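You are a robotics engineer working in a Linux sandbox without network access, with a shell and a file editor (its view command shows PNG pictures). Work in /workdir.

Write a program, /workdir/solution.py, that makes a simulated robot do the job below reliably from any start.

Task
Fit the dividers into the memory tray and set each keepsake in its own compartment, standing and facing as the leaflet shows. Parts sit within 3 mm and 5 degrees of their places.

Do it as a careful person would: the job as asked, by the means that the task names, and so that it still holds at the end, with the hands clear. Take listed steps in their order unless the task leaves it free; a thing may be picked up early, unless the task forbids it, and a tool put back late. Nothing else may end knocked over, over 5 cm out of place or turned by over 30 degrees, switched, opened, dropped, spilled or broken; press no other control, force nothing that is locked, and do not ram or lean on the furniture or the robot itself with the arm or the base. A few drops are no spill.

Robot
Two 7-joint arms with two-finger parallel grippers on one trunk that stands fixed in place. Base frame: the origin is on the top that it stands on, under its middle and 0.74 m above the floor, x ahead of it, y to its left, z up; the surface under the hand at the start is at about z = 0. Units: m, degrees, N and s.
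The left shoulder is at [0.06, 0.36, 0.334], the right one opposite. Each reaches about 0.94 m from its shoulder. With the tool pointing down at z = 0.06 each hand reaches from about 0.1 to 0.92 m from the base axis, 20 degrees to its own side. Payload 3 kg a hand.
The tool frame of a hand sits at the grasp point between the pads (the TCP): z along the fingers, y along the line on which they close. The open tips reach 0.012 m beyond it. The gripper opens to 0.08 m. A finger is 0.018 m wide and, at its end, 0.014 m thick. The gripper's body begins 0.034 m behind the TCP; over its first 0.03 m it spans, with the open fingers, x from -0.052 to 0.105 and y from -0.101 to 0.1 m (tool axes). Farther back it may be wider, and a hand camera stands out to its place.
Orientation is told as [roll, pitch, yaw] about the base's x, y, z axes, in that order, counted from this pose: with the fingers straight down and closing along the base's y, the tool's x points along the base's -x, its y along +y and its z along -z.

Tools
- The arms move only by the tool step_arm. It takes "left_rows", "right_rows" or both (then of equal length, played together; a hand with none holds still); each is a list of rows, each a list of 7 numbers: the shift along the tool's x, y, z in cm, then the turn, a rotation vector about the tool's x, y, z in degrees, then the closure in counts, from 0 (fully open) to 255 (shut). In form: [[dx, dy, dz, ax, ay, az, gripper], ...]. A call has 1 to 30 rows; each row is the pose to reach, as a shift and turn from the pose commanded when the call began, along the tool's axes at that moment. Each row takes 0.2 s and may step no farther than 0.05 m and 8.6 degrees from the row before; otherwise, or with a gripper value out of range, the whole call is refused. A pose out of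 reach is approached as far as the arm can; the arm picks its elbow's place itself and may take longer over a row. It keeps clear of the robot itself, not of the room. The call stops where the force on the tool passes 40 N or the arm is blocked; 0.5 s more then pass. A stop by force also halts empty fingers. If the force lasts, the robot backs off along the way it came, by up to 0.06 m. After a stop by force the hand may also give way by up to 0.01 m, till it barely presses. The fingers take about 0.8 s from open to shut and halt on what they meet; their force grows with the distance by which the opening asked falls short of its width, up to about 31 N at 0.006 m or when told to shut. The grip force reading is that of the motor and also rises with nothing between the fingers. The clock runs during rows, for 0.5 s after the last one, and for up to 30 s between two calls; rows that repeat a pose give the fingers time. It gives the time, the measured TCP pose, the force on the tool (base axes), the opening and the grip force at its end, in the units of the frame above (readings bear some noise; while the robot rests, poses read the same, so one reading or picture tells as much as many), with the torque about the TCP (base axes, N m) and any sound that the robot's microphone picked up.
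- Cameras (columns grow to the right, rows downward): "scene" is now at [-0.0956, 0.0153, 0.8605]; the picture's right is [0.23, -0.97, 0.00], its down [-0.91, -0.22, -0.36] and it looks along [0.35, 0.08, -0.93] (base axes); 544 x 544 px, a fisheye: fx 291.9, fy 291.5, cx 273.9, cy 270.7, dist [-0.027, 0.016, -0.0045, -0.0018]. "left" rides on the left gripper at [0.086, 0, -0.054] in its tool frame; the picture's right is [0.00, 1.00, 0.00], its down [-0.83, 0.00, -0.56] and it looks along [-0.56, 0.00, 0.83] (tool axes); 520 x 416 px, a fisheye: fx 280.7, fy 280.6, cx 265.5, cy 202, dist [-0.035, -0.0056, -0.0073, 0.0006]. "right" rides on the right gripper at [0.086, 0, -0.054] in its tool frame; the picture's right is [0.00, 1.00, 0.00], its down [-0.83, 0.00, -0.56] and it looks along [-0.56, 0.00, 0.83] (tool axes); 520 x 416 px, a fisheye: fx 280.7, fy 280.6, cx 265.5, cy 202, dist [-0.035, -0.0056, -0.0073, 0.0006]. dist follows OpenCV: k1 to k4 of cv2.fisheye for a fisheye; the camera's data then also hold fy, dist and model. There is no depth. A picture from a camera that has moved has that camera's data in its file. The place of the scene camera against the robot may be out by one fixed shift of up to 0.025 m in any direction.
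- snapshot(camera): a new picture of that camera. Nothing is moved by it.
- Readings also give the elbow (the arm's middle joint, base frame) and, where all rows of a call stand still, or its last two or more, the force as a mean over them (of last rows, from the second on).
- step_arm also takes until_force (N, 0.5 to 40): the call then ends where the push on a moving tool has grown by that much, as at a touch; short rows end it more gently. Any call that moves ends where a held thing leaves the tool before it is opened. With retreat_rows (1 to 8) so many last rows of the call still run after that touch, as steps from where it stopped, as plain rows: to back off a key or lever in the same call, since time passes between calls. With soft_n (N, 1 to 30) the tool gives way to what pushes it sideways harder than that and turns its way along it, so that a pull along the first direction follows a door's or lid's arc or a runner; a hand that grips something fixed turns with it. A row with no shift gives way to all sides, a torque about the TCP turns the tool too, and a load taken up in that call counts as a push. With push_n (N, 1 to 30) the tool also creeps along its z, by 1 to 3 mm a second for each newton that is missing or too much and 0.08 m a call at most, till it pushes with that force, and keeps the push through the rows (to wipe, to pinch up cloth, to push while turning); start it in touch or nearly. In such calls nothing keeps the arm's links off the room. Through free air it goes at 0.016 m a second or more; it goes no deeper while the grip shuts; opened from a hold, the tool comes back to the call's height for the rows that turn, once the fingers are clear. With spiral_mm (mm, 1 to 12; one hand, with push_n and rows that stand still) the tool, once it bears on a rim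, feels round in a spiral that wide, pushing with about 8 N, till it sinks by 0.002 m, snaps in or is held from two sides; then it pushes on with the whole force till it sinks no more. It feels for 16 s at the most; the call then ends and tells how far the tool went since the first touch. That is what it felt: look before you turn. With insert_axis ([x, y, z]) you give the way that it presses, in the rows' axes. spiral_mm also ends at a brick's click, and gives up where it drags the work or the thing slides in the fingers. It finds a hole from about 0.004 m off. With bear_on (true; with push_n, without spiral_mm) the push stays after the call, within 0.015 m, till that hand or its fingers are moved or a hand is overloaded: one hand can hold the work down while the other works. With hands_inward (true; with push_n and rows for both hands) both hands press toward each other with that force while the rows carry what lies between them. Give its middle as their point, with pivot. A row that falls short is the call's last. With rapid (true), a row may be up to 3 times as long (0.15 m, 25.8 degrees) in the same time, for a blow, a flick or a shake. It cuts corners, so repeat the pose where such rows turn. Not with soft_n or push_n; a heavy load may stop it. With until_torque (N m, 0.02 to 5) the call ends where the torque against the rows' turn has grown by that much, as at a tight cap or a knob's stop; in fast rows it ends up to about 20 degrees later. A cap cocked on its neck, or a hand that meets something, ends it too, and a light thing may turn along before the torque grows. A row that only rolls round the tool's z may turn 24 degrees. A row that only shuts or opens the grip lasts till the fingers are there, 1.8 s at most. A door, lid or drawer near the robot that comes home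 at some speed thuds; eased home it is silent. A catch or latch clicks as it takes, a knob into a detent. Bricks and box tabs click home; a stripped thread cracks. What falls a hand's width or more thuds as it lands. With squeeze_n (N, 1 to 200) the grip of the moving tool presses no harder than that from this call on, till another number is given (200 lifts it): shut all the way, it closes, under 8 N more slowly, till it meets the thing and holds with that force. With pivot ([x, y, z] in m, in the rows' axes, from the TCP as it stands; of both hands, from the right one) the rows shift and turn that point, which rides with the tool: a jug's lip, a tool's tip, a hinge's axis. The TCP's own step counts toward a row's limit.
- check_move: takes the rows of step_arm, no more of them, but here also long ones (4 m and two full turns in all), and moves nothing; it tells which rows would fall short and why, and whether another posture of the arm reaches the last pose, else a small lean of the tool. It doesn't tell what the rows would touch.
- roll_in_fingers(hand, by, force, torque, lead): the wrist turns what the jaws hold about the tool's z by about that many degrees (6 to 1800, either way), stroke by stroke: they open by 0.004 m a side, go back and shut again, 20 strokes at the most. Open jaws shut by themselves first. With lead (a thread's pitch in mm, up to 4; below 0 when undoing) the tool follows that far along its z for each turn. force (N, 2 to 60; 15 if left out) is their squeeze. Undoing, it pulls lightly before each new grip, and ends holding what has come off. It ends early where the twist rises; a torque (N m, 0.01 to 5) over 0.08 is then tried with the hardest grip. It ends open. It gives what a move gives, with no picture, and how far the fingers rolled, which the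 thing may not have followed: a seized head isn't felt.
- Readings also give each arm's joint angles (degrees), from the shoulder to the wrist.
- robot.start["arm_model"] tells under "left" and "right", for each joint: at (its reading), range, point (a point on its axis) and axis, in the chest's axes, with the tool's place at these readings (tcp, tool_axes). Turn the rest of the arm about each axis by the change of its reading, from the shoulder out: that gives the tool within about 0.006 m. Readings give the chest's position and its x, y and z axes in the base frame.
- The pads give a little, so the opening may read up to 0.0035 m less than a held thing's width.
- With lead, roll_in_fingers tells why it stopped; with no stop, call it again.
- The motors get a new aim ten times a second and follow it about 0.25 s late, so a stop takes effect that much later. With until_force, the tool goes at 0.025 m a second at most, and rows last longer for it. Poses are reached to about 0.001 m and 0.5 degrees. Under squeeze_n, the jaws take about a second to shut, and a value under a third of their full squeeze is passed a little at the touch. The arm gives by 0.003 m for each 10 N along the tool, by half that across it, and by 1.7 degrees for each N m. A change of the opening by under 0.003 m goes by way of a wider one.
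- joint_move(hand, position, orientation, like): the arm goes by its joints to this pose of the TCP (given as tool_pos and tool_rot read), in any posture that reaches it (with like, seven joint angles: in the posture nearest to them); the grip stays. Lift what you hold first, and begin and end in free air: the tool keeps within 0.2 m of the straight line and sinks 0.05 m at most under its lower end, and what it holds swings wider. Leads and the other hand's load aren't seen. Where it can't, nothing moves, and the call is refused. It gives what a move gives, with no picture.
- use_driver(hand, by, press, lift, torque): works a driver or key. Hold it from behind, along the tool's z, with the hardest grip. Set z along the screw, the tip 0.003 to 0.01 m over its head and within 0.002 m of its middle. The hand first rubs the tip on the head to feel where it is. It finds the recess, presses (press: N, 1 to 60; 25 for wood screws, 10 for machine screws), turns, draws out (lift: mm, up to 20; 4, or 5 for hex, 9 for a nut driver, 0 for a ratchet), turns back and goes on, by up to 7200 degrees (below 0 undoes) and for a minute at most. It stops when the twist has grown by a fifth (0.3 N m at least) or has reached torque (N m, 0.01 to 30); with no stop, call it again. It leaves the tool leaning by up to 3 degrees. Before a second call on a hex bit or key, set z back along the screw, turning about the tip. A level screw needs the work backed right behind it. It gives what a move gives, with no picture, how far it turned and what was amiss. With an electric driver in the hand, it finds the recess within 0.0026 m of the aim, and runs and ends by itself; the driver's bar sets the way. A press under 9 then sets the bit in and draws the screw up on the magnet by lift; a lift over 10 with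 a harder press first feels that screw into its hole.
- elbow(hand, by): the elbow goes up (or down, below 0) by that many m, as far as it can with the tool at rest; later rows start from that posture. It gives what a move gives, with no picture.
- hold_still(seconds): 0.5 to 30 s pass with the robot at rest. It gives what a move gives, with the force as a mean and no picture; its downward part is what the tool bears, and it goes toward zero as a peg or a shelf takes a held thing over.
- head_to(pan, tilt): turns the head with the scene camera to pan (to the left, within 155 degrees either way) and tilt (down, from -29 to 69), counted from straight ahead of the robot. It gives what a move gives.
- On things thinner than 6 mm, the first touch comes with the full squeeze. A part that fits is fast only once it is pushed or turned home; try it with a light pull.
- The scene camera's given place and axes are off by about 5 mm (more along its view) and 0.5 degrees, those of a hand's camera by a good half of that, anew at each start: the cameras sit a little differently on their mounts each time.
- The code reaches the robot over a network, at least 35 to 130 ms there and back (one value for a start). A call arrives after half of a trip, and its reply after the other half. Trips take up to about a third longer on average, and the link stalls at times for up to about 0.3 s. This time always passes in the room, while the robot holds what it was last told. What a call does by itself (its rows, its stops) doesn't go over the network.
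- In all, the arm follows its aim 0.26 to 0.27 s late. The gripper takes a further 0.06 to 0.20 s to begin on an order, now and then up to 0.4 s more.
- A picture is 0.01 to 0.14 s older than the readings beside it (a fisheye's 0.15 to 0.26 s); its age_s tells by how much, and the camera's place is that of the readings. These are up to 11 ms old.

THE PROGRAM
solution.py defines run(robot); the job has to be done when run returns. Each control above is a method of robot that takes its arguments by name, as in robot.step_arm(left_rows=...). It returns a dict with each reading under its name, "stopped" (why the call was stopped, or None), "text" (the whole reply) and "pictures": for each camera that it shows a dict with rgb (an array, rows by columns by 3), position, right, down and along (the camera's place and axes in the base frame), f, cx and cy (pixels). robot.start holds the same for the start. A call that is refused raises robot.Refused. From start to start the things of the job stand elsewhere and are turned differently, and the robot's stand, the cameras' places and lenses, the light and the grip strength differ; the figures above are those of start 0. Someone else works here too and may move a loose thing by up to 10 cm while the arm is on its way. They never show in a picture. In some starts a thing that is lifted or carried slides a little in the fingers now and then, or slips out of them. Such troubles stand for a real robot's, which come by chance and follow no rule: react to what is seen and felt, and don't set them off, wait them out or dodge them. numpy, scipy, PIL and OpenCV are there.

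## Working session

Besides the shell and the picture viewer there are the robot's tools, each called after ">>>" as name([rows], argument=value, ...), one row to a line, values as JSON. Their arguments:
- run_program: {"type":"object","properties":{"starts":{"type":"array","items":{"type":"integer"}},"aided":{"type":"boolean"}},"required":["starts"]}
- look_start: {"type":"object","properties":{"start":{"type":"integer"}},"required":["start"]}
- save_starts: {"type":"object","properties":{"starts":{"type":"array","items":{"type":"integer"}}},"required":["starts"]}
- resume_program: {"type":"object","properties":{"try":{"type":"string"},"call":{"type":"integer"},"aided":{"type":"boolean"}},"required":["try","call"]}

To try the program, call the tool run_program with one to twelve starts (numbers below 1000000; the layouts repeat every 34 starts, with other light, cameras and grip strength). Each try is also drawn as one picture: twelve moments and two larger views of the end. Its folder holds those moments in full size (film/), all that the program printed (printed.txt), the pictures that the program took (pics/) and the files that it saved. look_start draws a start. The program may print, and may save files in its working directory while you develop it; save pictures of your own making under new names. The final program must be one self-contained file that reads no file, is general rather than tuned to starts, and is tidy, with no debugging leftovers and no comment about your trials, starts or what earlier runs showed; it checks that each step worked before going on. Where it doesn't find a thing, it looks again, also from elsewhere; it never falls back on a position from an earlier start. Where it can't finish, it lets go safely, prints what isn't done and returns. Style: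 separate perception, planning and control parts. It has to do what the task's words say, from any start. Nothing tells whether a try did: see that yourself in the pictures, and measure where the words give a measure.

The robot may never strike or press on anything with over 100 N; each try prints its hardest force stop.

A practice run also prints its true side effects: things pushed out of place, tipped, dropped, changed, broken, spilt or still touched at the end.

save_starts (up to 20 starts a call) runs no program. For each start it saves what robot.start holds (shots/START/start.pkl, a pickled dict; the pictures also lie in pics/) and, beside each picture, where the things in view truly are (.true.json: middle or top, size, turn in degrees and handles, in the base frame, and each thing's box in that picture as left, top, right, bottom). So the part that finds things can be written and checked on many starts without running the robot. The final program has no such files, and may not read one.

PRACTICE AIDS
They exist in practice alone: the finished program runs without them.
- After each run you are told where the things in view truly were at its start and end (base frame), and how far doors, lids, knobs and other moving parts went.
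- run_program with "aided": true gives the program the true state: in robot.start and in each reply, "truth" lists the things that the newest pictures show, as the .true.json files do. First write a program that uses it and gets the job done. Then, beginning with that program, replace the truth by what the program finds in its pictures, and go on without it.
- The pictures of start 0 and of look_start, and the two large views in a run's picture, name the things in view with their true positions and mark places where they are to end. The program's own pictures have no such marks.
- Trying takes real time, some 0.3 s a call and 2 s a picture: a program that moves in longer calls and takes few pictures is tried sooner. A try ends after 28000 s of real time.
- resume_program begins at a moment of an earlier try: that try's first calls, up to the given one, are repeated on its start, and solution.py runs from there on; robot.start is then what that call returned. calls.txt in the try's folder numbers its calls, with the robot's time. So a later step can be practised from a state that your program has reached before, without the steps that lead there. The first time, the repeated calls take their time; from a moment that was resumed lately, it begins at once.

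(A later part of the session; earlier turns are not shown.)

```bash
cd /workdir && ls runs | tail -20 && wc -l src/*.py && wc runs/025_start3*/notes.txt && head -c 9000 runs/025_start37/notes.txt
```

```text
023_start94
023_start96
024_start34
024_start35
024_start36
024_start37
024_start38
024_start39
024_start40
024_start41
024_start44
024_start45
024_start49
024_start62
025_start34
025_start35
025_start36
025_start37
025_start38
025_start39
   197 src/a_base.py
   201 src/b_kit.py
   120 src/b_robot.py
   725 src/c_perception.py
   484 src/d_planning.py
   244 src/e_control.py
   546 src/f_task.py
  2517 total
  128  1834  9759 runs/025_start34/notes.txt
  136  1899 10220 runs/025_start35/notes.txt
   22   237  1379 runs/025_start36/notes.txt
  609  7516 41225 runs/025_start37/notes.txt
  114  1547  8383 runs/025_start38/notes.txt
  118  1559  8370 runs/025_start39/notes.txt
 1127 14592 79336 total
[21] 4 calibrated 0.92 [0.3997 0.0524] -101.53 [ 2.4057 -1.6387  0.2029] [0.0179 0.0758 0.0648]
[36] 4 calibrated 0.94 [0.3997 0.052 ] -101.49 [ 1.6416  3.4406 -3.9722] [-0.0886 -0.1522  0.3595]
[43]   see long divider [407.  407.6   6. ] 100.34 c2.6 v1.00 e0.95
[43] long divider left 4.5 True 4 [ 0.  0. 23.] 0 0 0
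[46]   see long divider [407.1 407.7   6. ] 100.35 c3.0 v0.91 e0.99
[49]   see long divider [406.9 407.4   6. ] -79.71 c2.9 v0.85 e0.99
[53]   gripped 0.0038 0.004 [ 0.6  1.1 -0.2]
[58]   tray [400.3  52. ] -101.55 0.92
[61]    stop: stopped in row 24 (left hand): the force on the tool changed by as much as was asked; the commanded pose now l
[62]    level [ 0.6  7.  23.4  0.6  7.2 23.8] [ 0.8 -0.4  0.5] [ 0.03 -0.19  0.06]
[65]    over [ 2.  -0.2 26.6  1.8  0.  37.6] [ 0.1  0.1 -1. ] [ 0.   -0.02  0.01]
[66]    end0 0 [ 1.9  0.4 19.6  1.7  0.6 30.6] [-1.  -0.3 -1. ] [-0.01  0.01  0.02]
[67]    over [-1.2 -0.1 17.6 -1.3  0.1 25.1] [ 2.5 -0.3  0.3] [-0.02  0.02  0.03]
[68]    end1 0 [-2.  -0.2 18.9 -2.   0.5 19.7] [ 0.2 -0.3  0.4] [-0.    0.02  0.02]
[69]    stop: stopped in row 21 (left hand): the force on the tool changed by as much as was asked; the commanded pose now l
[70]    home [-1.  -0.8 -0.3 -1.  -0.1 -0.3] [0.5 0.4 0.4] [ 0.02 -0.03  0.  ]
[76]   tray [400.2  53.1] -101.42 0.92
[76]   error long divider [0.5 0.1 0. ] [0. 0. 0.] 0.96 0.93
[79]   see long divider [366.4 400.1   6. ] 100.31 c2.8 v1.00 e0.85
[79] long divider right 5.3 True 4 [-40.   0.  23.] 0 0 0
[86]   see long divider [366.4 400.1   6. ] 100.33 c2.9 v1.00 e0.96
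[89]   see long divider [366.6 399.9   6. ] 100.32 c2.7 v0.88 e0.94
[92]   gripped 0.0034 0.004 [-0.4  0.6 -0.3]
[95] DROP long divider 0.58
[97] long divider: it slipped out of the fingers
[100]   track holder [322.6 389.4] 100.3 [0.001  0.2684]
[104]   suspects [(378, 262, 3.6)]
[113]   locate long divider [381.6 243.4  30.6] 106 tilt 93 c2.8 v1.00 e0.83 4
[113] long divider right -1.4 False 24 [-115.    6.   12.] 0 0 93
[116]   see long divider [370.5 240.4  31.1] 105.57 c2.8 v1.00 e0.99
[119]   see long divider [370.4 240.3  31.1] 105.56 c2.7 v0.97 e0.99
[124]   gripped 0.0227 0.0242 [-0.7 -0.   2.9]
[126]   pass right 93 [-115.    6.   12.] [ 0.  0. 23.] 0 3.8
[137]   taken 0.0038 [-0.6, 0.4, 0.1] [1.2, 0.0, -0.7]
[147]   tray [400.   52.7] -101.37 0.94
[150]    stop: stopped in row 25 (left hand): the force on the tool changed by as much as was asked; the commanded pose now l
[151]    level [ 0.3  6.8 24.3  0.3  5.8 23.9] [-0.6 -0.8 -0.6] [ 0.04 -0.03  0.02]
[154]    over [ 1.2 -0.7 26.9  0.9 -0.4 38.3] [-0.4 -0.1 -0.4] [-0.01 -0.04 -0.01]
[155]    end0 0 [ 1.  -0.5 21.5  0.8 -0.2 32.9] [0.  0.8 0.5] [ 0.    0.   -0.06]
[156]    over [-1.9 -0.7 17.9 -2.  -0.8 27.1] [0.5 0.8 0.5] [-0.01 -0.04 -0.04]
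[157]    end1 0 [-1.1 -0.5 17.4 -1.1  0.2 20.4] [-1.1  0.3  0.2] [-0.01 -0.01  0.  ]
[158]    stop: stopped in row 21 (left hand): the force on the tool changed by as much as was asked; the commanded pose now l
[159]    home [-0.9 -0.6  1.1 -0.9  0.1  1.9] [-0.  -0.9 -0.2] [ 0.01  0.02 -0.01]
[165]   tray [399.4  52.9] -101.42 0.9
[165]   error long divider [ 0.6 -0.1  0. ] [0. 0. 0.] 0.86 0.86
[172]   see short divider [242.5 376.9   6. ] 100.3 c2.0 v1.00 e0.89
[172] short divider right 9.0 True 4 [-62.   0.  23.] 0 0 0
[176]   see short divider [242.4 378.1   6. ] 100.19 c2.4 v1.00 e1.00
[177] short divider: the arm can't reach there
[181]   see short divider [242.5 376.9   6. ] 100.28 c2.1 v1.00 e0.86
[181] short divider right 7.3 True 4 [-64.   0.  23.] 15 15 0
[185]   see short divider [242.2 379.    6. ] 100.14 c2.4 v1.00 e0.99
[188]   see short divider [242.4 377.8   6. ] 100.15 c2.5 v1.00 e0.99
[192]   gripped 0.0033 0.004 [ 0.5  2.2 -0.2]
[198]   tray [399.8  53. ] -101.38 0.84
[201]    stop: stopped in row 24 (right hand): the force on the tool changed by as much as was asked; the commanded pose now 
[202]    level [ 0.5  7.3 23.5  0.5  7.6 23.5] [0.2 0.1 0.9] [-0.01  0.03 -0.02]
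[205]    over [ 1.5 -0.3 26.5  1.  -0.2 40.4] [ 0.7  0.6 -0.6] [-0.04 -0.01  0.01]
[206]    end0 0 [ 4.  -1.4 19.9  3.5 -1.5 33.8] [3.2 1.3 1.4] [0.01 0.   0.01]
[207]    over [-1.  -1.  17.5 -1.3 -0.8 27.8] [-0.3  1.5  0. ] [ 0.02 -0.01  0.05]
[208]    end1 0 [-1.1 -1.  18.  -1.2 -0.5 23. ] [-2.5  1.7  1.7] [ 0.03 -0.29  0.07]
[209]    end1 2 [-1.3 -0.7 18.6 -1.4 -1.1 21.9] [-0.7  0.6  2.3] [-0.   -0.29  0.06]
[210]    end1 3.5 [-1.1 -1.  18.7 -1.1 -1.1 20.4] [-0.7  2.7  2.1] [ 0.04 -0.27  0.12]
[213]   tray [396.4  54.3] -100.38 0.82
[216]    stop: stopped in row 23 (right hand): the force on the tool changed by as much as was asked; the commanded pose now 
[217]    level [ 0.9  5.6 24.2  0.9  5.3 26.2] [-0.4  0.1  1.3] [ 0.04  0.02 -0.01]
[220]    over [ 2.8 -0.1 27.4  2.4 -0.6 39.9] [ 0.5 -1.   0.3] [-0.02  0.02 -0.03]
[221]    end0 0 [ 1.9  0.1 20.3  1.5 -0.4 32.8] [-0.1  0.6 -1. ] [-0.06  0.01  0.01]
[222]    over [-2.5  0.2 18.4 -2.8 -0.5 28. ] [ 2.9 -0.5  0.6] [-0.01 -0.03  0.  ]
[223]    end1 0 [-3.7  0.2 17.7 -3.7  0.4 21. ] [-0.1  0.3 -0.7] [ 0.01  0.01 -0.02]
[224]    stop: stopped in row 11 (right hand): the force on the tool changed by as much as was asked; the commanded pose now 
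[225]    home [-3.6  0.3 12.4 -3.6  0.9 15. ] [ 0.1 -0.1  0.8] [-0.02 -0.   -0.03]
[227]    stop: stopped in row 7 (right hand): the force on the tool changed by as much as was asked; the commanded pose now l
[228]    home [ 0.1 -0.4  6.4  0.1 -0.2  6.4] [-0.7  1.2 -0.2] [-0.01 -0.04  0.02]
[230]    stop: stopped in row 6 (right hand): the force on the tool changed by as much as was asked; the commanded pose now l
[231]    home [ 0.2  0.3  2.6  0.2 -0.4  1.6] [ 1.   0.6 -0.3] [0.01 0.05 0.04]
[237]   tray [397.2  54.2] -100.36 0.92
[237]   error short divider [-1.4  1.   5.2] [-0.  -3.5  0.2] 0.94 0.94
[240]   see short divider [410.9 116.8  15.2] -9.99 c1.3 v0.96 e0.96
[240] short divider right 1.1 True 4 [-8.  0. 23.] 4 0 0
[243]   see short divider [409.  115.4  15.2] -10.64 c0.8 v0.98 e0.96
[246]   see short divider [409.3 115.1  15.2] 169.5 c1.1 v0.98 e0.90
[250]   gripped 0.0033 0.004 [0.4 0.2 0.7]
[255]   tray [397.8  55.3] -101.3 0.28
[255] short divider: the tray isn't where it was
[258]   track tray [574.4 -97.9] -148.9 [ 0.2335 48.5453]
[264]    stop: stopped in row 10 (right hand): the force on the tool changed by as much as was asked; the commanded pose now 
[272]   see short divider [378.2  40.1  -0. ] 179.58 c3.9 v1.00 e0.99
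[272] pail left 1.6 False 33 [ 0.  0. 27.] 0 0 0
[278]   see pail [ 342. -176.    0.] 0.06 c3.4 v1.00 e0.89
[281]   see pail [ 342.4 -176.8    0. ] 4.86 c4.0 v1.00 e0.88
[285]   gripped 0.031 0.033 [ 1.7 -0.5 -0.4]
[292]    stop: stopped in row 10 (left hand): the force on the tool changed by as much as was asked; the commanded pose now l
[294]    stop: stopped in row 3 (left hand): the force on the tool changed by as much as was asked; the commanded pose now li
[301]   see short divider [378.3  39.5  -0. ] 179.67 c4.4 v1.00 e0.95
[301] pail left 1.7 False 33 [ 0.  0. 27.] 0 0 0
[304]   see pail [340.3 -42.2   0. ] -88.44 c4.0 v1.00 e0.85
[307]   see pail [340.4 -42.5  -0. ] -87.37 c4.5 v1.00 e0.88
[311]   gripped 0.031 0.033 [ 0.1 -0.1 -0.6]
[318]    stop: stopped in row 10 (left hand): the force on the tool changed by as much as was asked; the commanded pose now l
[320]    stop: stopped in row 3 (left hand): the force on the tool changed by as much as was asked; the commanded pose now li
[327]   see short divider [378.4  39.1  -0. ] 179.65 c4.4 v1.00 e0.95
[327] pail left 1.7 False 33 [ 0.  0. 27.] 0 0 0
[330]   see pail [340.4 -40.6   0. ] -88.29 c4.0 v1.00 e0.86
[333]   see pail [340.3 -40.4   0. ] -84.99 c4.5 v1.00 e0.87
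[337]   gripped 0.0308 0.033 [1.6 0.2 0.2]
[344]    stop: stopped in row 10 (left hand): the force on the tool changed by as much as was asked; the commanded pose now l
[346]    stop: stopped in row 3 (left hand): the force on the tool changed by as much as was asked; the commanded pose now li
[353]   see short divider [378.2  39.2  -0. ] 179.65 c4.4 v1.00 e0.95
[353] pail left 1.7 False 33 [ 0.  0. 27.] 0 0 0
[356]   see pail [341.  -41.1   0. ] -86.64 c4.0 v1.00 e0.85
[359]   see pail [341.1 -41.5  -0. ] -84.94 c4.5 v1.00 e0.85
[363]   gripped 0.0308 0.033 [-0.3 -1.2 -1.4]
[370]    stop: stopped in row 10 (left hand): the force on the tool changed by as much as was asked; the commanded pose now l
[372]    stop: stopped in row 2 (left hand): the force on the tool changed by as much as was asked; the commanded pose now li
[379]   see short divider [378.1  39.2  -0. ] 179.65 c4.4 v1.00 e0.96
[379] pail left 1.7 False 33 [ 0.  0. 27.] 0 0 0
[382]   see pail [339.9 -39.1   0. ] -93.19 c4.0 v1.00 e0.84
[385]   see pail [339.8 -39.2   0. ] -90.97 c4.5 v1.00 e0.86
[389]   gripped 0.031 0.033 [-0.2 -0.8 -0.3]
[396]    stop: stopped in row 10 (left hand): the force on the tool changed by as much as was asked; the commanded pose now l
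[398]    stop: stopped in 
```

```bash
cd /workdir && cat src/f_task.py
```

```text
# ======================================================================================
# The job
# ======================================================================================

ALL_ROUND = range(-180, 180, 30)
MOVES = 12   # so many may be spent on one part in one round


class Lookout:
    """Finds and measures things, by looking from wherever it takes."""

    def __init__(self, pilot):
        self.pilot, self.scene = pilot, pilot.scene

    def calibrate(self, hand):
        """Measures the tray and the mount of the hand's camera from several sides; tells whether that worked."""
        tray = self.scene.tray
        self.pilot.cameras[hand] = Camera()
        views = [self.pilot.view_of(apply(tray.pose, np.array([x, y, RIM]) * MM), 0.24,
                                    range(heading - 60, heading + 61, 20), [hand], [lean])
                 for x, y, heading, lean in ((60, 45, -70, 0), (-60, 45, 0, -25), (-60, -45, 70, 0), (60, -45, 0, 0))]
        views = [view for view in views if view]
        return len(views) > 1 and self.scene.align_hand(views)

    def take_stock(self):
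        """Finds what is on the table, and brings the three cameras to agree."""
        scene = self.scene
        self.pilot.arms.call("head_to", pan=0, tilt=69)
        for _ in range(3):
            scene.find_furniture(self.pilot.overview())
            if all([self.calibrate(hand) for hand in HANDS]):
                break
        view, measured = self.pilot.overview(), scene.tray.pose
        scene.align_head(view)
        scene.find_furniture(view)
        scene.tray.pose = measured
        scene.find_dividers(view)
        unseen = scene.open_points()
        views = chain([view], self._comb(unseen[~scene.in_sight(view, unseen)], WORK_CENTRE))
        while any(part.pose is None for part in scene.parts) and (view := next(views, None)):
            scene.survey(view)

    def _view_near(self, point):
        """A view of a point; where the hands have no room for that, of one beside it."""
        beside = point + 0.07 * unit(WORK_CENTRE - point)
        return (self.pilot.view_of(point, 0.26, ALL_ROUND, HANDS, (0, 25))
                or self.pilot.view_of(beside, 0.26, ALL_ROUND, HANDS, (0, 25)))

    def _comb(self, unseen, start):
        """Views from the hands till these points have been seen, those near the start first."""
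        while len(unseen):
            crowds = (distances(unseen, unseen) < 0.1).sum(axis=1)
            point = unseen[np.argmax(crowds * np.exp(-np.linalg.norm(unseen - start, axis=1) / 0.15))]
            unseen = unseen[np.linalg.norm(unseen - point, axis=1) > 0.05]
            if view := self._view_near(point):
                yield view
                unseen = unseen[~self.scene.in_sight(view, unseen)] if len(unseen) else unseen

    def _pinpoint(self, part, spot, view):
        """The part's pose, however it lies, if it is at a spot that a view shows; else None."""
        views = [self.pilot.view_of(spot[:3, 3], 0.18 + part.solid.radius / 2, heading + np.array([-40, -20, 0, 20, 40]),
                                    HANDS, (0, 10, 25)) for heading in yaw_of(spot) + np.array([-90, 0, 90])]
        return locate([view, *filter(None, views)], part, spot, self.scene.solids(part))

    def find(self, part):
        """Looks for a part all over the table, beginning where it was last."""
        scene, tried = self.scene, []
        if part.is_divider:
            scene.track(self.pilot.overview(), scene.holder)
        start = part.last_place * [1, 1, 0]
        for view in chain(filter(None, [self._view_near(start)]), self._comb(scene.open_points(), start)):
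            for spot in scene.suspects(view, part)[:3]:
                if all(difference(spot, known)[0] > 0.025 for known in tried):
                    tried.append(spot)
                    part.pose = self._pinpoint(part, spot, view)
                    if part.pose is not None:
                        return
        raise Stuck("it is nowhere to be seen")

    def sight_ends(self, divider):
        """Measures a divider from the side, where both of its ends show."""
        centre, heading = apply(divider.pose, divider.solid.centre), yaw_of(divider.pose)
        for askew in ((-20, 0, 20), (-40, 40)):
            view = self.pilot.view_of(centre, 0.22, [heading + side + more for side in (-90, 90) for more in askew],
                                      HANDS, (0, 25))
            if view and self.scene.confirm(view, divider, 0.015):
                return
        divider.lose()
        raise Setback("it isn't where it was")

    def inspect(self, part, hand=None):
        """Measures a part in its place: from where a hand is, if that will do, else from other sides."""
        centre, heading = apply(part.pose, part.solid.centre), yaw_of(part.pose)
        if part.is_divider:
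            stations = [(0.24, heading + np.array([0, 15, 180, 195]) + more, HANDS, [0]) for more in (40, -55, 60)]
        else:
            stations = [(0.15, range(more, 360, 90), HANDS, [lean]) for more, lean in ((0, 20), (30, 0), (60, 10))]
        for station in [None] * (hand is not None and not part.is_divider) + stations:
            view = self.pilot.view_of(centre, *station) if station else self.pilot.look(hand)
            if view and not self.scene.follow_tray(view):
                raise TrayMoved("the tray isn't where it was")
            if view and self.scene.examine(view, part):
                return
        part.lose()
        raise Setback("it can't be made out in its place")


class Fitter:
    """Carries out one transfer: picks the part up, and sets it down or fits it."""

    def __init__(self, pilot, move):
        self.pilot, self.arms, self.scene, self.planner = pilot, pilot.arms, pilot.scene, pilot.planner
        self.move, self.part = move, move.part

    @property
    def hand(self):
        return self.move.hand

    def carry_out(self):
        self._grip()
        try:
            self._deliver()
        except Slipped:
            self.part.pose = self.arms.tool(self.hand) @ inverse(self.move.hold)
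            self.part.lose()
            raise

    def _note_hold(self, frame):
        """Notes how the part, just gripped at this pose, sits in the fingers."""
        raise NotImplementedError

    def _seat(self):
        """Brings the part from the hover to its place in the tray, and gives that place."""
        raise NotImplementedError

    def _aim_at_part(self, reach):
        """Looks at the part; gives its pose if it lies about as planned."""
        part, planned = self.part, self.move.pick.frame
        if not self.scene.confirm(self.pilot.look(self.hand), part, reach):
            part.lose()
            raise Setback("it isn't where it was")
        frame = part.turned_like(part.pose, planned)
        distance, angle = difference(frame, planned)
        if distance > 0.025 or angle > 25:
            raise Setback("it lies otherwise than was thought")
        return frame

    def _check_reach(self, hand, tool):
        if not self.arms.can_reach(hand, tool):
            self.planner.refused.append((hand, tool))
            raise Setback("the arm can't reach there")

    def _look_at_tray(self, held):
        """Measures the tray, past the part that is held at this pose in the tool's frame; gives the view."""
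        view = self.pilot.look(self.hand)
        if not self.scene.follow_tray(view, (self.part.solid, view.tool @ held)):
            raise TrayMoved("the tray isn't where it was")
        return view

    def _shut(self, tool):
        """Shuts the fingers on the part; tells whether they hold it."""
        move = self.move
        return self.arms.grip(self.hand, move.grasp.width, 0.006, load_of(self.part.solid, inverse(move.hold)))

    def _grip(self):
        """Takes hold of the part where it lies."""
        move, part, hand, arms = self.move, self.part, self.hand, self.arms
        arms.preset(hand, move.pick.opening)
        self.pilot.go(hand, move.pick.joints, move.pick.hover)
        frame = self._aim_at_part(0.025)
        height = self.planner.gate_height(part, frame, move.hold)
        self._check_reach(hand, frame @ move.hold)
        arms.glide(hand, raised(frame @ move.hold, height))
        frame = self._aim_at_part(0.004)
        tool = frame @ move.hold
        arms.settle(hand, raised(tool, height))
        if arms.feel(hand, tool, 0.005, 5) or not self._shut(tool):
            print("  width", arms.opening(hand), move.grasp.width)  # dbg
            self.planner.refused.append((hand, tool))
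            arms.release(hand, move.pick.opening)
            raise Setback("the fingers didn't get round it")
        print("  gripped", arms.opening(hand), round(move.grasp.width, 4), ((inverse(tool) @ arms.tool(hand))[:3, 3] * 1000).round(1))  # dbg
        if move.final:
            self._note_hold(frame)
        part.pose = None

    def _gripped_pose(self, frame):
        """The part's pose now that the pads have drawn it from this one to their middle."""
        tool = self.arms.tool(self.hand)
        centred = tool @ inverse(self.move.hold)
        offset = (frame - centred)[:3, 3]
        return pose(offset - offset @ tool[:3, 1] * tool[:3, 1]) @ centred

    def _lift(self):
        self._leave(self.move.pick)

    def _deliver(self):
        """Takes the part to its stop; failing that to another, and in the end down to what is under it."""
        arms, part = self.arms, self.part
        for attempt in range(5):
            try:
                if attempt == 0:
                    self._lift()
                self.pilot.go(self.hand, self.move.place.joints, self.move.place.hover)
                seat = self._seat() if self.move.final else self._set_down(self.move.place.frame)
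                break
            except Slipped:
                raise
            except Setback as setback:
                print(f"{part.name}: {setback}")
                self.pilot.rise(self.hand)
                if isinstance(setback, TrayMoved):
                    self.scene.track(self.pilot.overview(), self.scene.tray)
                self.move = self.planner.redirect(self.move, self.move.final and attempt < 2)
        else:
            below = arms.tool(self.hand) @ inverse(self.move.hold)
            part.pose = self._set_down(raised(below, -apply(below, part.solid.corners)[:, 2].min()))
            arms.release(self.hand, self.move.pick.opening)
            part.lose()
            raise Setback("there is no way to take it anywhere")
        arms.release(self.hand, max(self.move.place.opening, arms.opening(self.hand) + 2 * RELEASE_GAP))
        part.pose = seat
        if not self.move.final and tilt_of(seat) > 1:
            part.lose()
        self._leave(self.move.place)

    def _leave(self, stop):
        """Goes straight up from a stop, and on to its hover."""
        height = self.planner.gate_height(self.part, stop.frame, self.move.hold)
        if self.arms.move(self.hand, raised(self.arms.aim[self.hand], height), 0.005):
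            raise Bumped("the hand was stopped on its way up")
        self.arms.glide(self.hand, stop.hover)

    def _set_down(self, frame):
        """Lowers the part toward a pose till it stands."""
        tool = frame @ self.move.hold
        self.arms.glide(self.hand, raised(tool, self.arms.aim[self.hand][2, 3] - tool[2, 3]))
        if not self.arms.feel(self.hand, raised(tool, max(self.move.place.lift, 0.012)), 0.004, 4):
            self.arms.feel(self.hand, raised(tool, self.move.place.lift or -0.002), 0.0015, 3)
        return frame


class KeepsakeFitter(Fitter):
    """Sets a keepsake in its compartment, by sight."""

    def _note_hold(self, frame):
        self.held = Held(self.pilot.look(self.hand), self.part.solid, self._gripped_pose(frame),
                         self.scene.solids(self.part))

    def _sight(self):
        """Measures the keepsake in the fingers and the tray under it; gives the pose that it is to take."""
        view = self._look_at_tray(self.held.pose)
        if not self.held.measure(view, self.scene.solids()):
            raise Setback("it can't be made out in the fingers")
        return self.part.turned_like(self.scene.target(self.part), view.tool @ self.held.pose)

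    def _seat(self):
        hand, arms = self.hand, self.arms
        tool = self._sight() @ inverse(self.held.pose)
        self._check_reach(hand, raised(tool, self.move.place.lift))
        arms.glide(hand, raised(tool, (DEPTH + 8) * MM))
        for _ in range(2):
            seat = self._sight()
            tool = seat @ inverse(self.held.pose)
            lift, _ = self.planner.release_lift(self.part, tool, self.move.place.opening, 0.028)
            if lift is None:
                raise Setback("there is no room to let go")
            over = raised(tool, max(lift, 0.004))
            if arms.feel(hand, over, 0.004, 5):
                raise Setback("it met something on the way down")
            arms.trim(hand, over, self.held.pose[:3, 3])
        if lift < 0.004:
            arms.move(hand, raised(tool, lift or -0.002), 0.001, until_force=4)
        print("  down", round(lift, 4), ((inverse(seat) @ arms.tool(hand) @ self.held.pose)[:3, 3] * 1000).round(1))  # dbg
        return seat


class DividerFitter(Fitter):
    """Fits a divider into its slots, by touch: their play is less than the hand's precision.

    Heights are those of the divider's lower edge over the tray's floor, in mm.
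    """

    LEAD = 12      # so much lower is the end that goes in first
    BEARING = 0.13   # N m; with more torque on the tool, an end of the divider rests on something

    def _aim_at_part(self, reach):
        """From above its ends don't show, so its place along its length stays as it was seen from the side."""
        planned = self.move.pick.frame
        level = flat_pose(*planned[:2, 3], yaw_of(planned))
        error = inverse(level) @ super()._aim_at_part(0.004) @ inverse(planned) @ level
        if abs(error[1, 3]) > 0.003 or abs(yaw_of(error)) > 2:
            raise Setback("it lies otherwise than was thought")
        self.part.pose = level @ flat_pose(0, error[1, 3], yaw_of(error)) @ inverse(level) @ planned
        return self.part.pose

    def _note_hold(self, frame):
        self.held = inverse(self.arms.tool(self.hand)) @ self._gripped_pose(frame)

    def _tool(self, heights, along=0.0, asides=(0.0, 0.0)):
        """The pose of the tool that has the two ends at these heights, and so far along and aside."""
        half = self.part.solid.high[0] / MM
        ends = np.column_stack([(along - half, along + half), asides, heights]) * MM
        _, aside, up = np.degrees(unit(ends[1] - ends[0]))
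        tilted = pose(ends.mean(axis=0), turn("z", aside) @ turn("y", -up))
        return self.scene.target(self.part) @ tilted @ inverse(self.held)

    def _height(self):
        """The height of the divider where it is held."""
        under_pads = inverse(self.held)[0, 3], 0, 0
        return apply(self.arms.tool(self.hand) @ self.held, under_pads)[2] / MM - FLOOR

    def _report(self, tag):  # dbg
        seat, half, arms, hand = self.scene.target(self.part), self.part.solid.high[0], self.arms, self.hand  # dbg
        ends = apply(inverse(seat) @ arms.tool(hand) @ self.held, [(-half, 0, 0), (half, 0, 0)]) - [(-half, 0, 0), (half, 0, 0)]  # dbg
        print("  ", tag, (ends * 1000).round(1).ravel(), (np.array(arms.readings[hand + "_force"]) @ seat[:3, :3]).round(1), (arms.torque(hand) @ seat[:3, :3]).round(2))  # dbg

    def _level(self):
        """Rests the divider on the rim beside its slots, which levels it in the fingers and tells its height."""
        arms, hand, beside = self.arms, self.hand, (7, 7)
        arms.glide(hand, self._tool([DEPTH + 40] * 2, 0, beside))
        if not arms.move(hand, self._tool([DEPTH - 8] * 2, 0, beside), 0.002, until_force=10):
            raise Setback("it doesn't come to rest on the rim")
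        self._report("level")  # dbg
        tool = arms.tool(hand)
        level = flat_pose(*tool[:2, 3], yaw_of(tool @ self.held), RIM * MM) @ pose((-inverse(self.held)[0, 3], 0, 0))
        self.held = inverse(tool) @ level

    def _enter(self, end, heights, along):
        """Lowers one end into its slot, wagging it if it rests on the rim; gives the heights reached, or None."""
        arms, hand, moving = self.arms, self.hand, np.array([1 - end, 1.0])
        for wag, descent in ((0, 6.5), (2, 1.5), (3.5, 1.5)):
            shares = np.arange(1, 17 if wag else 7) / (16 if wag else 6)
            asides = wag * np.sin(4 * np.pi * shares) * (1.15 - 0.5 * shares)
            poses = [self._tool(heights - share * descent * moving, along, aside * moving)
                     for share, aside in zip(shares, asides)]
            stopped = arms.follow(hand, [*poses, poses[-1]], until_force=15)
            self._report(f"end{end} {wag}")  # dbg
            heights = heights - descent * moving
            if not stopped and abs(arms.torque(hand) @ arms.tool(hand)[:3, 1]) < self.BEARING:
                return heights
        return None

    def _press_home(self):
        """Slides the divider down, shaking it where it catches on another; tells whether it got home."""
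        arms, hand = self.arms, self.hand
        for shake in (1.5, 2, 2.5, 0):
            arms.move(hand, self._tool((-3, -3)), 0.001, until_force=5)
            self._report("home")  # dbg
            height = self._height()
            if height < 2.5 or not shake:
                return height < 2.5
            angles = np.linspace(0, 2 * np.pi, 25)[1:]
            offsets = shake * np.sin([2 * angles, 3 * angles]) * np.linspace(1, 0.6, len(angles))
            arms.follow(hand, [self._tool([height - 2] * 2, along, (aside, aside)) for along, aside in offsets.T],
                        until_force=15)

    def _insert(self, overlap):
        """One end goes in short of its slot's back and is pushed against it, which brings the other over its slot."""
        arms, hand = self.arms, self.hand
        heights = np.array([DEPTH + 3.0, DEPTH + 3 + self.LEAD])
        arms.glide(hand, raised(arms.aim[hand], 0.004))
        arms.settle(hand, self._tool(heights, overlap + 0.5), apply(self.held, (-self.part.solid.high[0], 0, 0)))
        self._report("over")  # dbg
        heights = self._enter(0, heights, overlap + 0.5)
        if heights is None:
            return False
        heights = np.array([heights[0] - 1.5, DEPTH + 3])
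        arms.glide(hand, self._tool(heights, -overlap))
        self._report("over")  # dbg
        return self._enter(1, heights, -overlap) is not None and self._press_home()

    def _seat(self):
        arms, hand = self.arms, self.hand
        for overlap in (1.5, 2.5, 4):
            tool = self._look_at_tray(self.held).tool
            seat = self.scene.target(self.part)
            self.held = inverse(tool) @ self.part.turned_like(tool @ self.held, seat)
            self._check_reach(hand, self._tool((0, 0)))
            self._level()
            if self._insert(overlap):
                return self.part.turned_like(seat, arms.tool(hand) @ inverse(self.move.hold))
            self._leave(self.move.place)
        raise Setback("it doesn't find its slots")


class FallenDividerFitter(DividerFitter):
    """Picks a fallen divider up across its width. To be fitted it must be held by its faces, so the other hand takes it."""

    def _shut(self, tool):
        self.arms.move(self.hand, raised(tool, -0.003), 0.001, until_force=3)
        return self._shut_on_divider(self.move)

    def _shut_on_divider(self, move):
        return self.arms.grip(move.hand, 0.014, 0.014, load_of(self.part.solid, inverse(move.hold)))

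    def _lift(self):
        super()._lift()
        hold, centre = self.move.hold, pose(self.part.solid.centre)
        if self.arms.opening(self.hand) < 0.008:   # the fingers have turned it on edge
            hold = centre @ pose(rotation=turn("x", wrap(roll_of(hold), 180))) @ inverse(centre) @ hold
            if abs(roll_of(hold)) < 90:
                self.move = self.planner.redirect(replace(self.move, grasp=Grasp(hold, 4 * MM)), final=True)
                self.held = inverse(hold)
        if not self.move.final:
            if way := self.planner.passing(self.part, self.hand, hold):
                self._hand_over(*way)
            else:
                self.move = self.planner.redirect(self.move, final=False)

    def _hand_over(self, joints, offered, move):
        arms, giver, taker, tool = self.arms, self.hand, move.hand, move.pick.frame @ move.hold
        print("  pass", giver, round(roll_of(self.move.hold)), (self.move.hold[:3, 3] * 1000).round(), (move.hold[:3, 3] * 1000).round(), round(tilt_of(move.hold @ DOWN)), round(move.cost, 1))  # dbg
        self.pilot.go(giver, joints, offered)
        arms.preset(taker, move.pick.opening)
        self.pilot.go(taker, move.pick.joints, move.pick.hover)
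        self._check_reach(taker, tool)
        self.pilot.look(taker)  # dbg
        if arms.feel(taker, tool, 0.005, 5) or not self._shut_on_divider(move):
            self.planner.refused.append((taker, tool))
            arms.release(taker, move.pick.opening)
            arms.glide(taker, move.pick.hover)
            raise Setback("the other hand didn't get round it")
        print("  taken", arms.opening(taker), arms.readings[taker + "_force"], arms.readings[giver + "_force"])  # dbg
        self.move, self.held = move, inverse(move.hold)
        arms.release(giver, FULL_OPENING / 2)
        arms.glide(giver, offered @ pose((0, 0, -0.06)))
        self.pilot.look(taker)  # dbg


class Job:
    """The leaflet's steps, each checked before the next."""

    def __init__(self, robot):
        self.arms, self.scene = Arms(robot), Scene()
        self.planner = Planner(self.scene)
        self.pilot = Pilot(self.arms, self.scene, self.planner)
        self.lookout = Lookout(self.pilot)

    def nudge(self, part):
        """Presses lightly on a keepsake in its compartment and drags it to its place."""
        arms = self.arms
        way = self.planner.nudging(part, {hand: arms.joints(hand) for hand in HANDS})
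        if way is None:
            raise Stuck("no hand can get at it")
        hand, hold, stop = way
        print(part.name, "nudge", hand, round(stop.cost, 1))  # dbg
        arms.preset(hand, NUDGE_OPENING)
        self.pilot.go(hand, stop.joints, stop.hover)
        view = self.pilot.look(hand)
        if self.scene.follow_tray(view) and self.scene.examine(view, part) and self.scene.misfit(part) > 0.4:
            frame = part.turned_like(part.pose, stop.frame)
            arms.settle(hand, raised(frame @ hold, 0.005))
            if not arms.feel(hand, raised(frame @ hold, -0.005), 0.0008, 2):
                raise Setback("the fingertips don't feel it")
            start = arms.aim[hand]
            goal = part.turned_like(self.scene.target(part), frame) @ inverse(frame) @ start
            arms.follow(hand, [start, start, *arms.line(hand, goal, 0.001), goal], push_n=3)
            arms.move(hand, raised(arms.aim[hand], 0.01), 0.003)
            arms.glide(hand, stop.hover)
        return hand

    def advance(self, part):
        """Makes one move toward getting the part into its place; gives the hand that made it."""
        if part.pose is None:
            self.lookout.find(part)
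        elif part.is_divider:
            self.lookout.sight_ends(part)
        if part.draggable and self.scene.in_compartment(part):
            return self.nudge(part)
        move = self.planner.next_move(part)
        if move is None:
            raise Stuck("no hand can get at it")
        print(move.part.name, move.hand, round(move.cost, 1), move.final, round(move.grasp.width * 1000), (move.hold[:3, 3] * 1000).round(), round(tilt_of(move.pick.frame @ move.hold @ DOWN)), round(tilt_of(move.place.frame @ move.hold @ DOWN)), round(tilt_of(move.place.frame)))  # dbg
        kind = KeepsakeFitter if not move.part.is_divider else DividerFitter if part.stands else FallenDividerFitter
        fitter = kind(self.pilot, move)
        fitter.carry_out()
        return fitter.hand

    def recover(self, setback):
        for hand in HANDS:
            self.pilot.rise(hand)
        if isinstance(setback, TrayMoved):
            self.scene.track(self.pilot.overview(), self.scene.tray)

    def fit(self, part, limit):
        """Works on a part till it is seen to sit in its place; with each look it may be a little farther off."""
        part.fitted, hand = False, None
        for moves_left in range(MOVES, -1, -1):
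            try:
                if self.scene.in_compartment(part):
                    self.lookout.inspect(part, hand)
                    part.fitted, limit = self.scene.misfit(part) < limit, min(limit + 0.05, 1)
                if part.fitted or not moves_left:
                    break
                hand = self.advance(part)
            except Setback as setback:
                print(f"{part.name}: {setback}")
                self.recover(setback)
                hand = None
                if isinstance(setback, Stuck):
                    break
        self.planner.refused.clear()

    def fit_dividers(self, solid):
        """Fits the dividers of one length; one that can't be got at is tried again after the others."""
        dividers = [part for part in self.scene.parts if part.solid is solid]
        for divider in dividers * 2:
            if not divider.fitted:
                self.fit(divider, 0.9)
            if divider.fitted:
                divider.pose = self.scene.target(divider)
        if not all(divider.fitted for divider in dividers):
            raise Setback("the later steps need these dividers")

    def work(self):
        self.lookout.take_stock()
        self.fit_dividers(LONG_DIVIDER)
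        self.fit_dividers(SHORT_DIVIDER)
        keepsakes = [part for part in self.scene.parts if not part.is_divider]
        for limit in (0.5, 0.7):   # the second round is a last look at each, and mends what has shifted
            for keepsake in keepsakes:
                self.fit(keepsake, limit)

    def finish(self):
        """Takes the hands away, and tells what isn't done."""
        for hand in HANDS:
            try:
                self.pilot.rise(hand)
                self.pilot.park(hand)
            except Setback as setback:
                print(setback)
        self.pilot.look("scene")  # dbg
        undone = [part.name for part in self.scene.parts if not part.fitted]
        print("Not done: " + ", ".join(undone) if undone else "All parts are in their places.")


def run(robot):
    job = Job(robot)
    try:
        job.work()
    except Setback as setback:
        print(f"Stopped: {setback}")
    job.finish()
```

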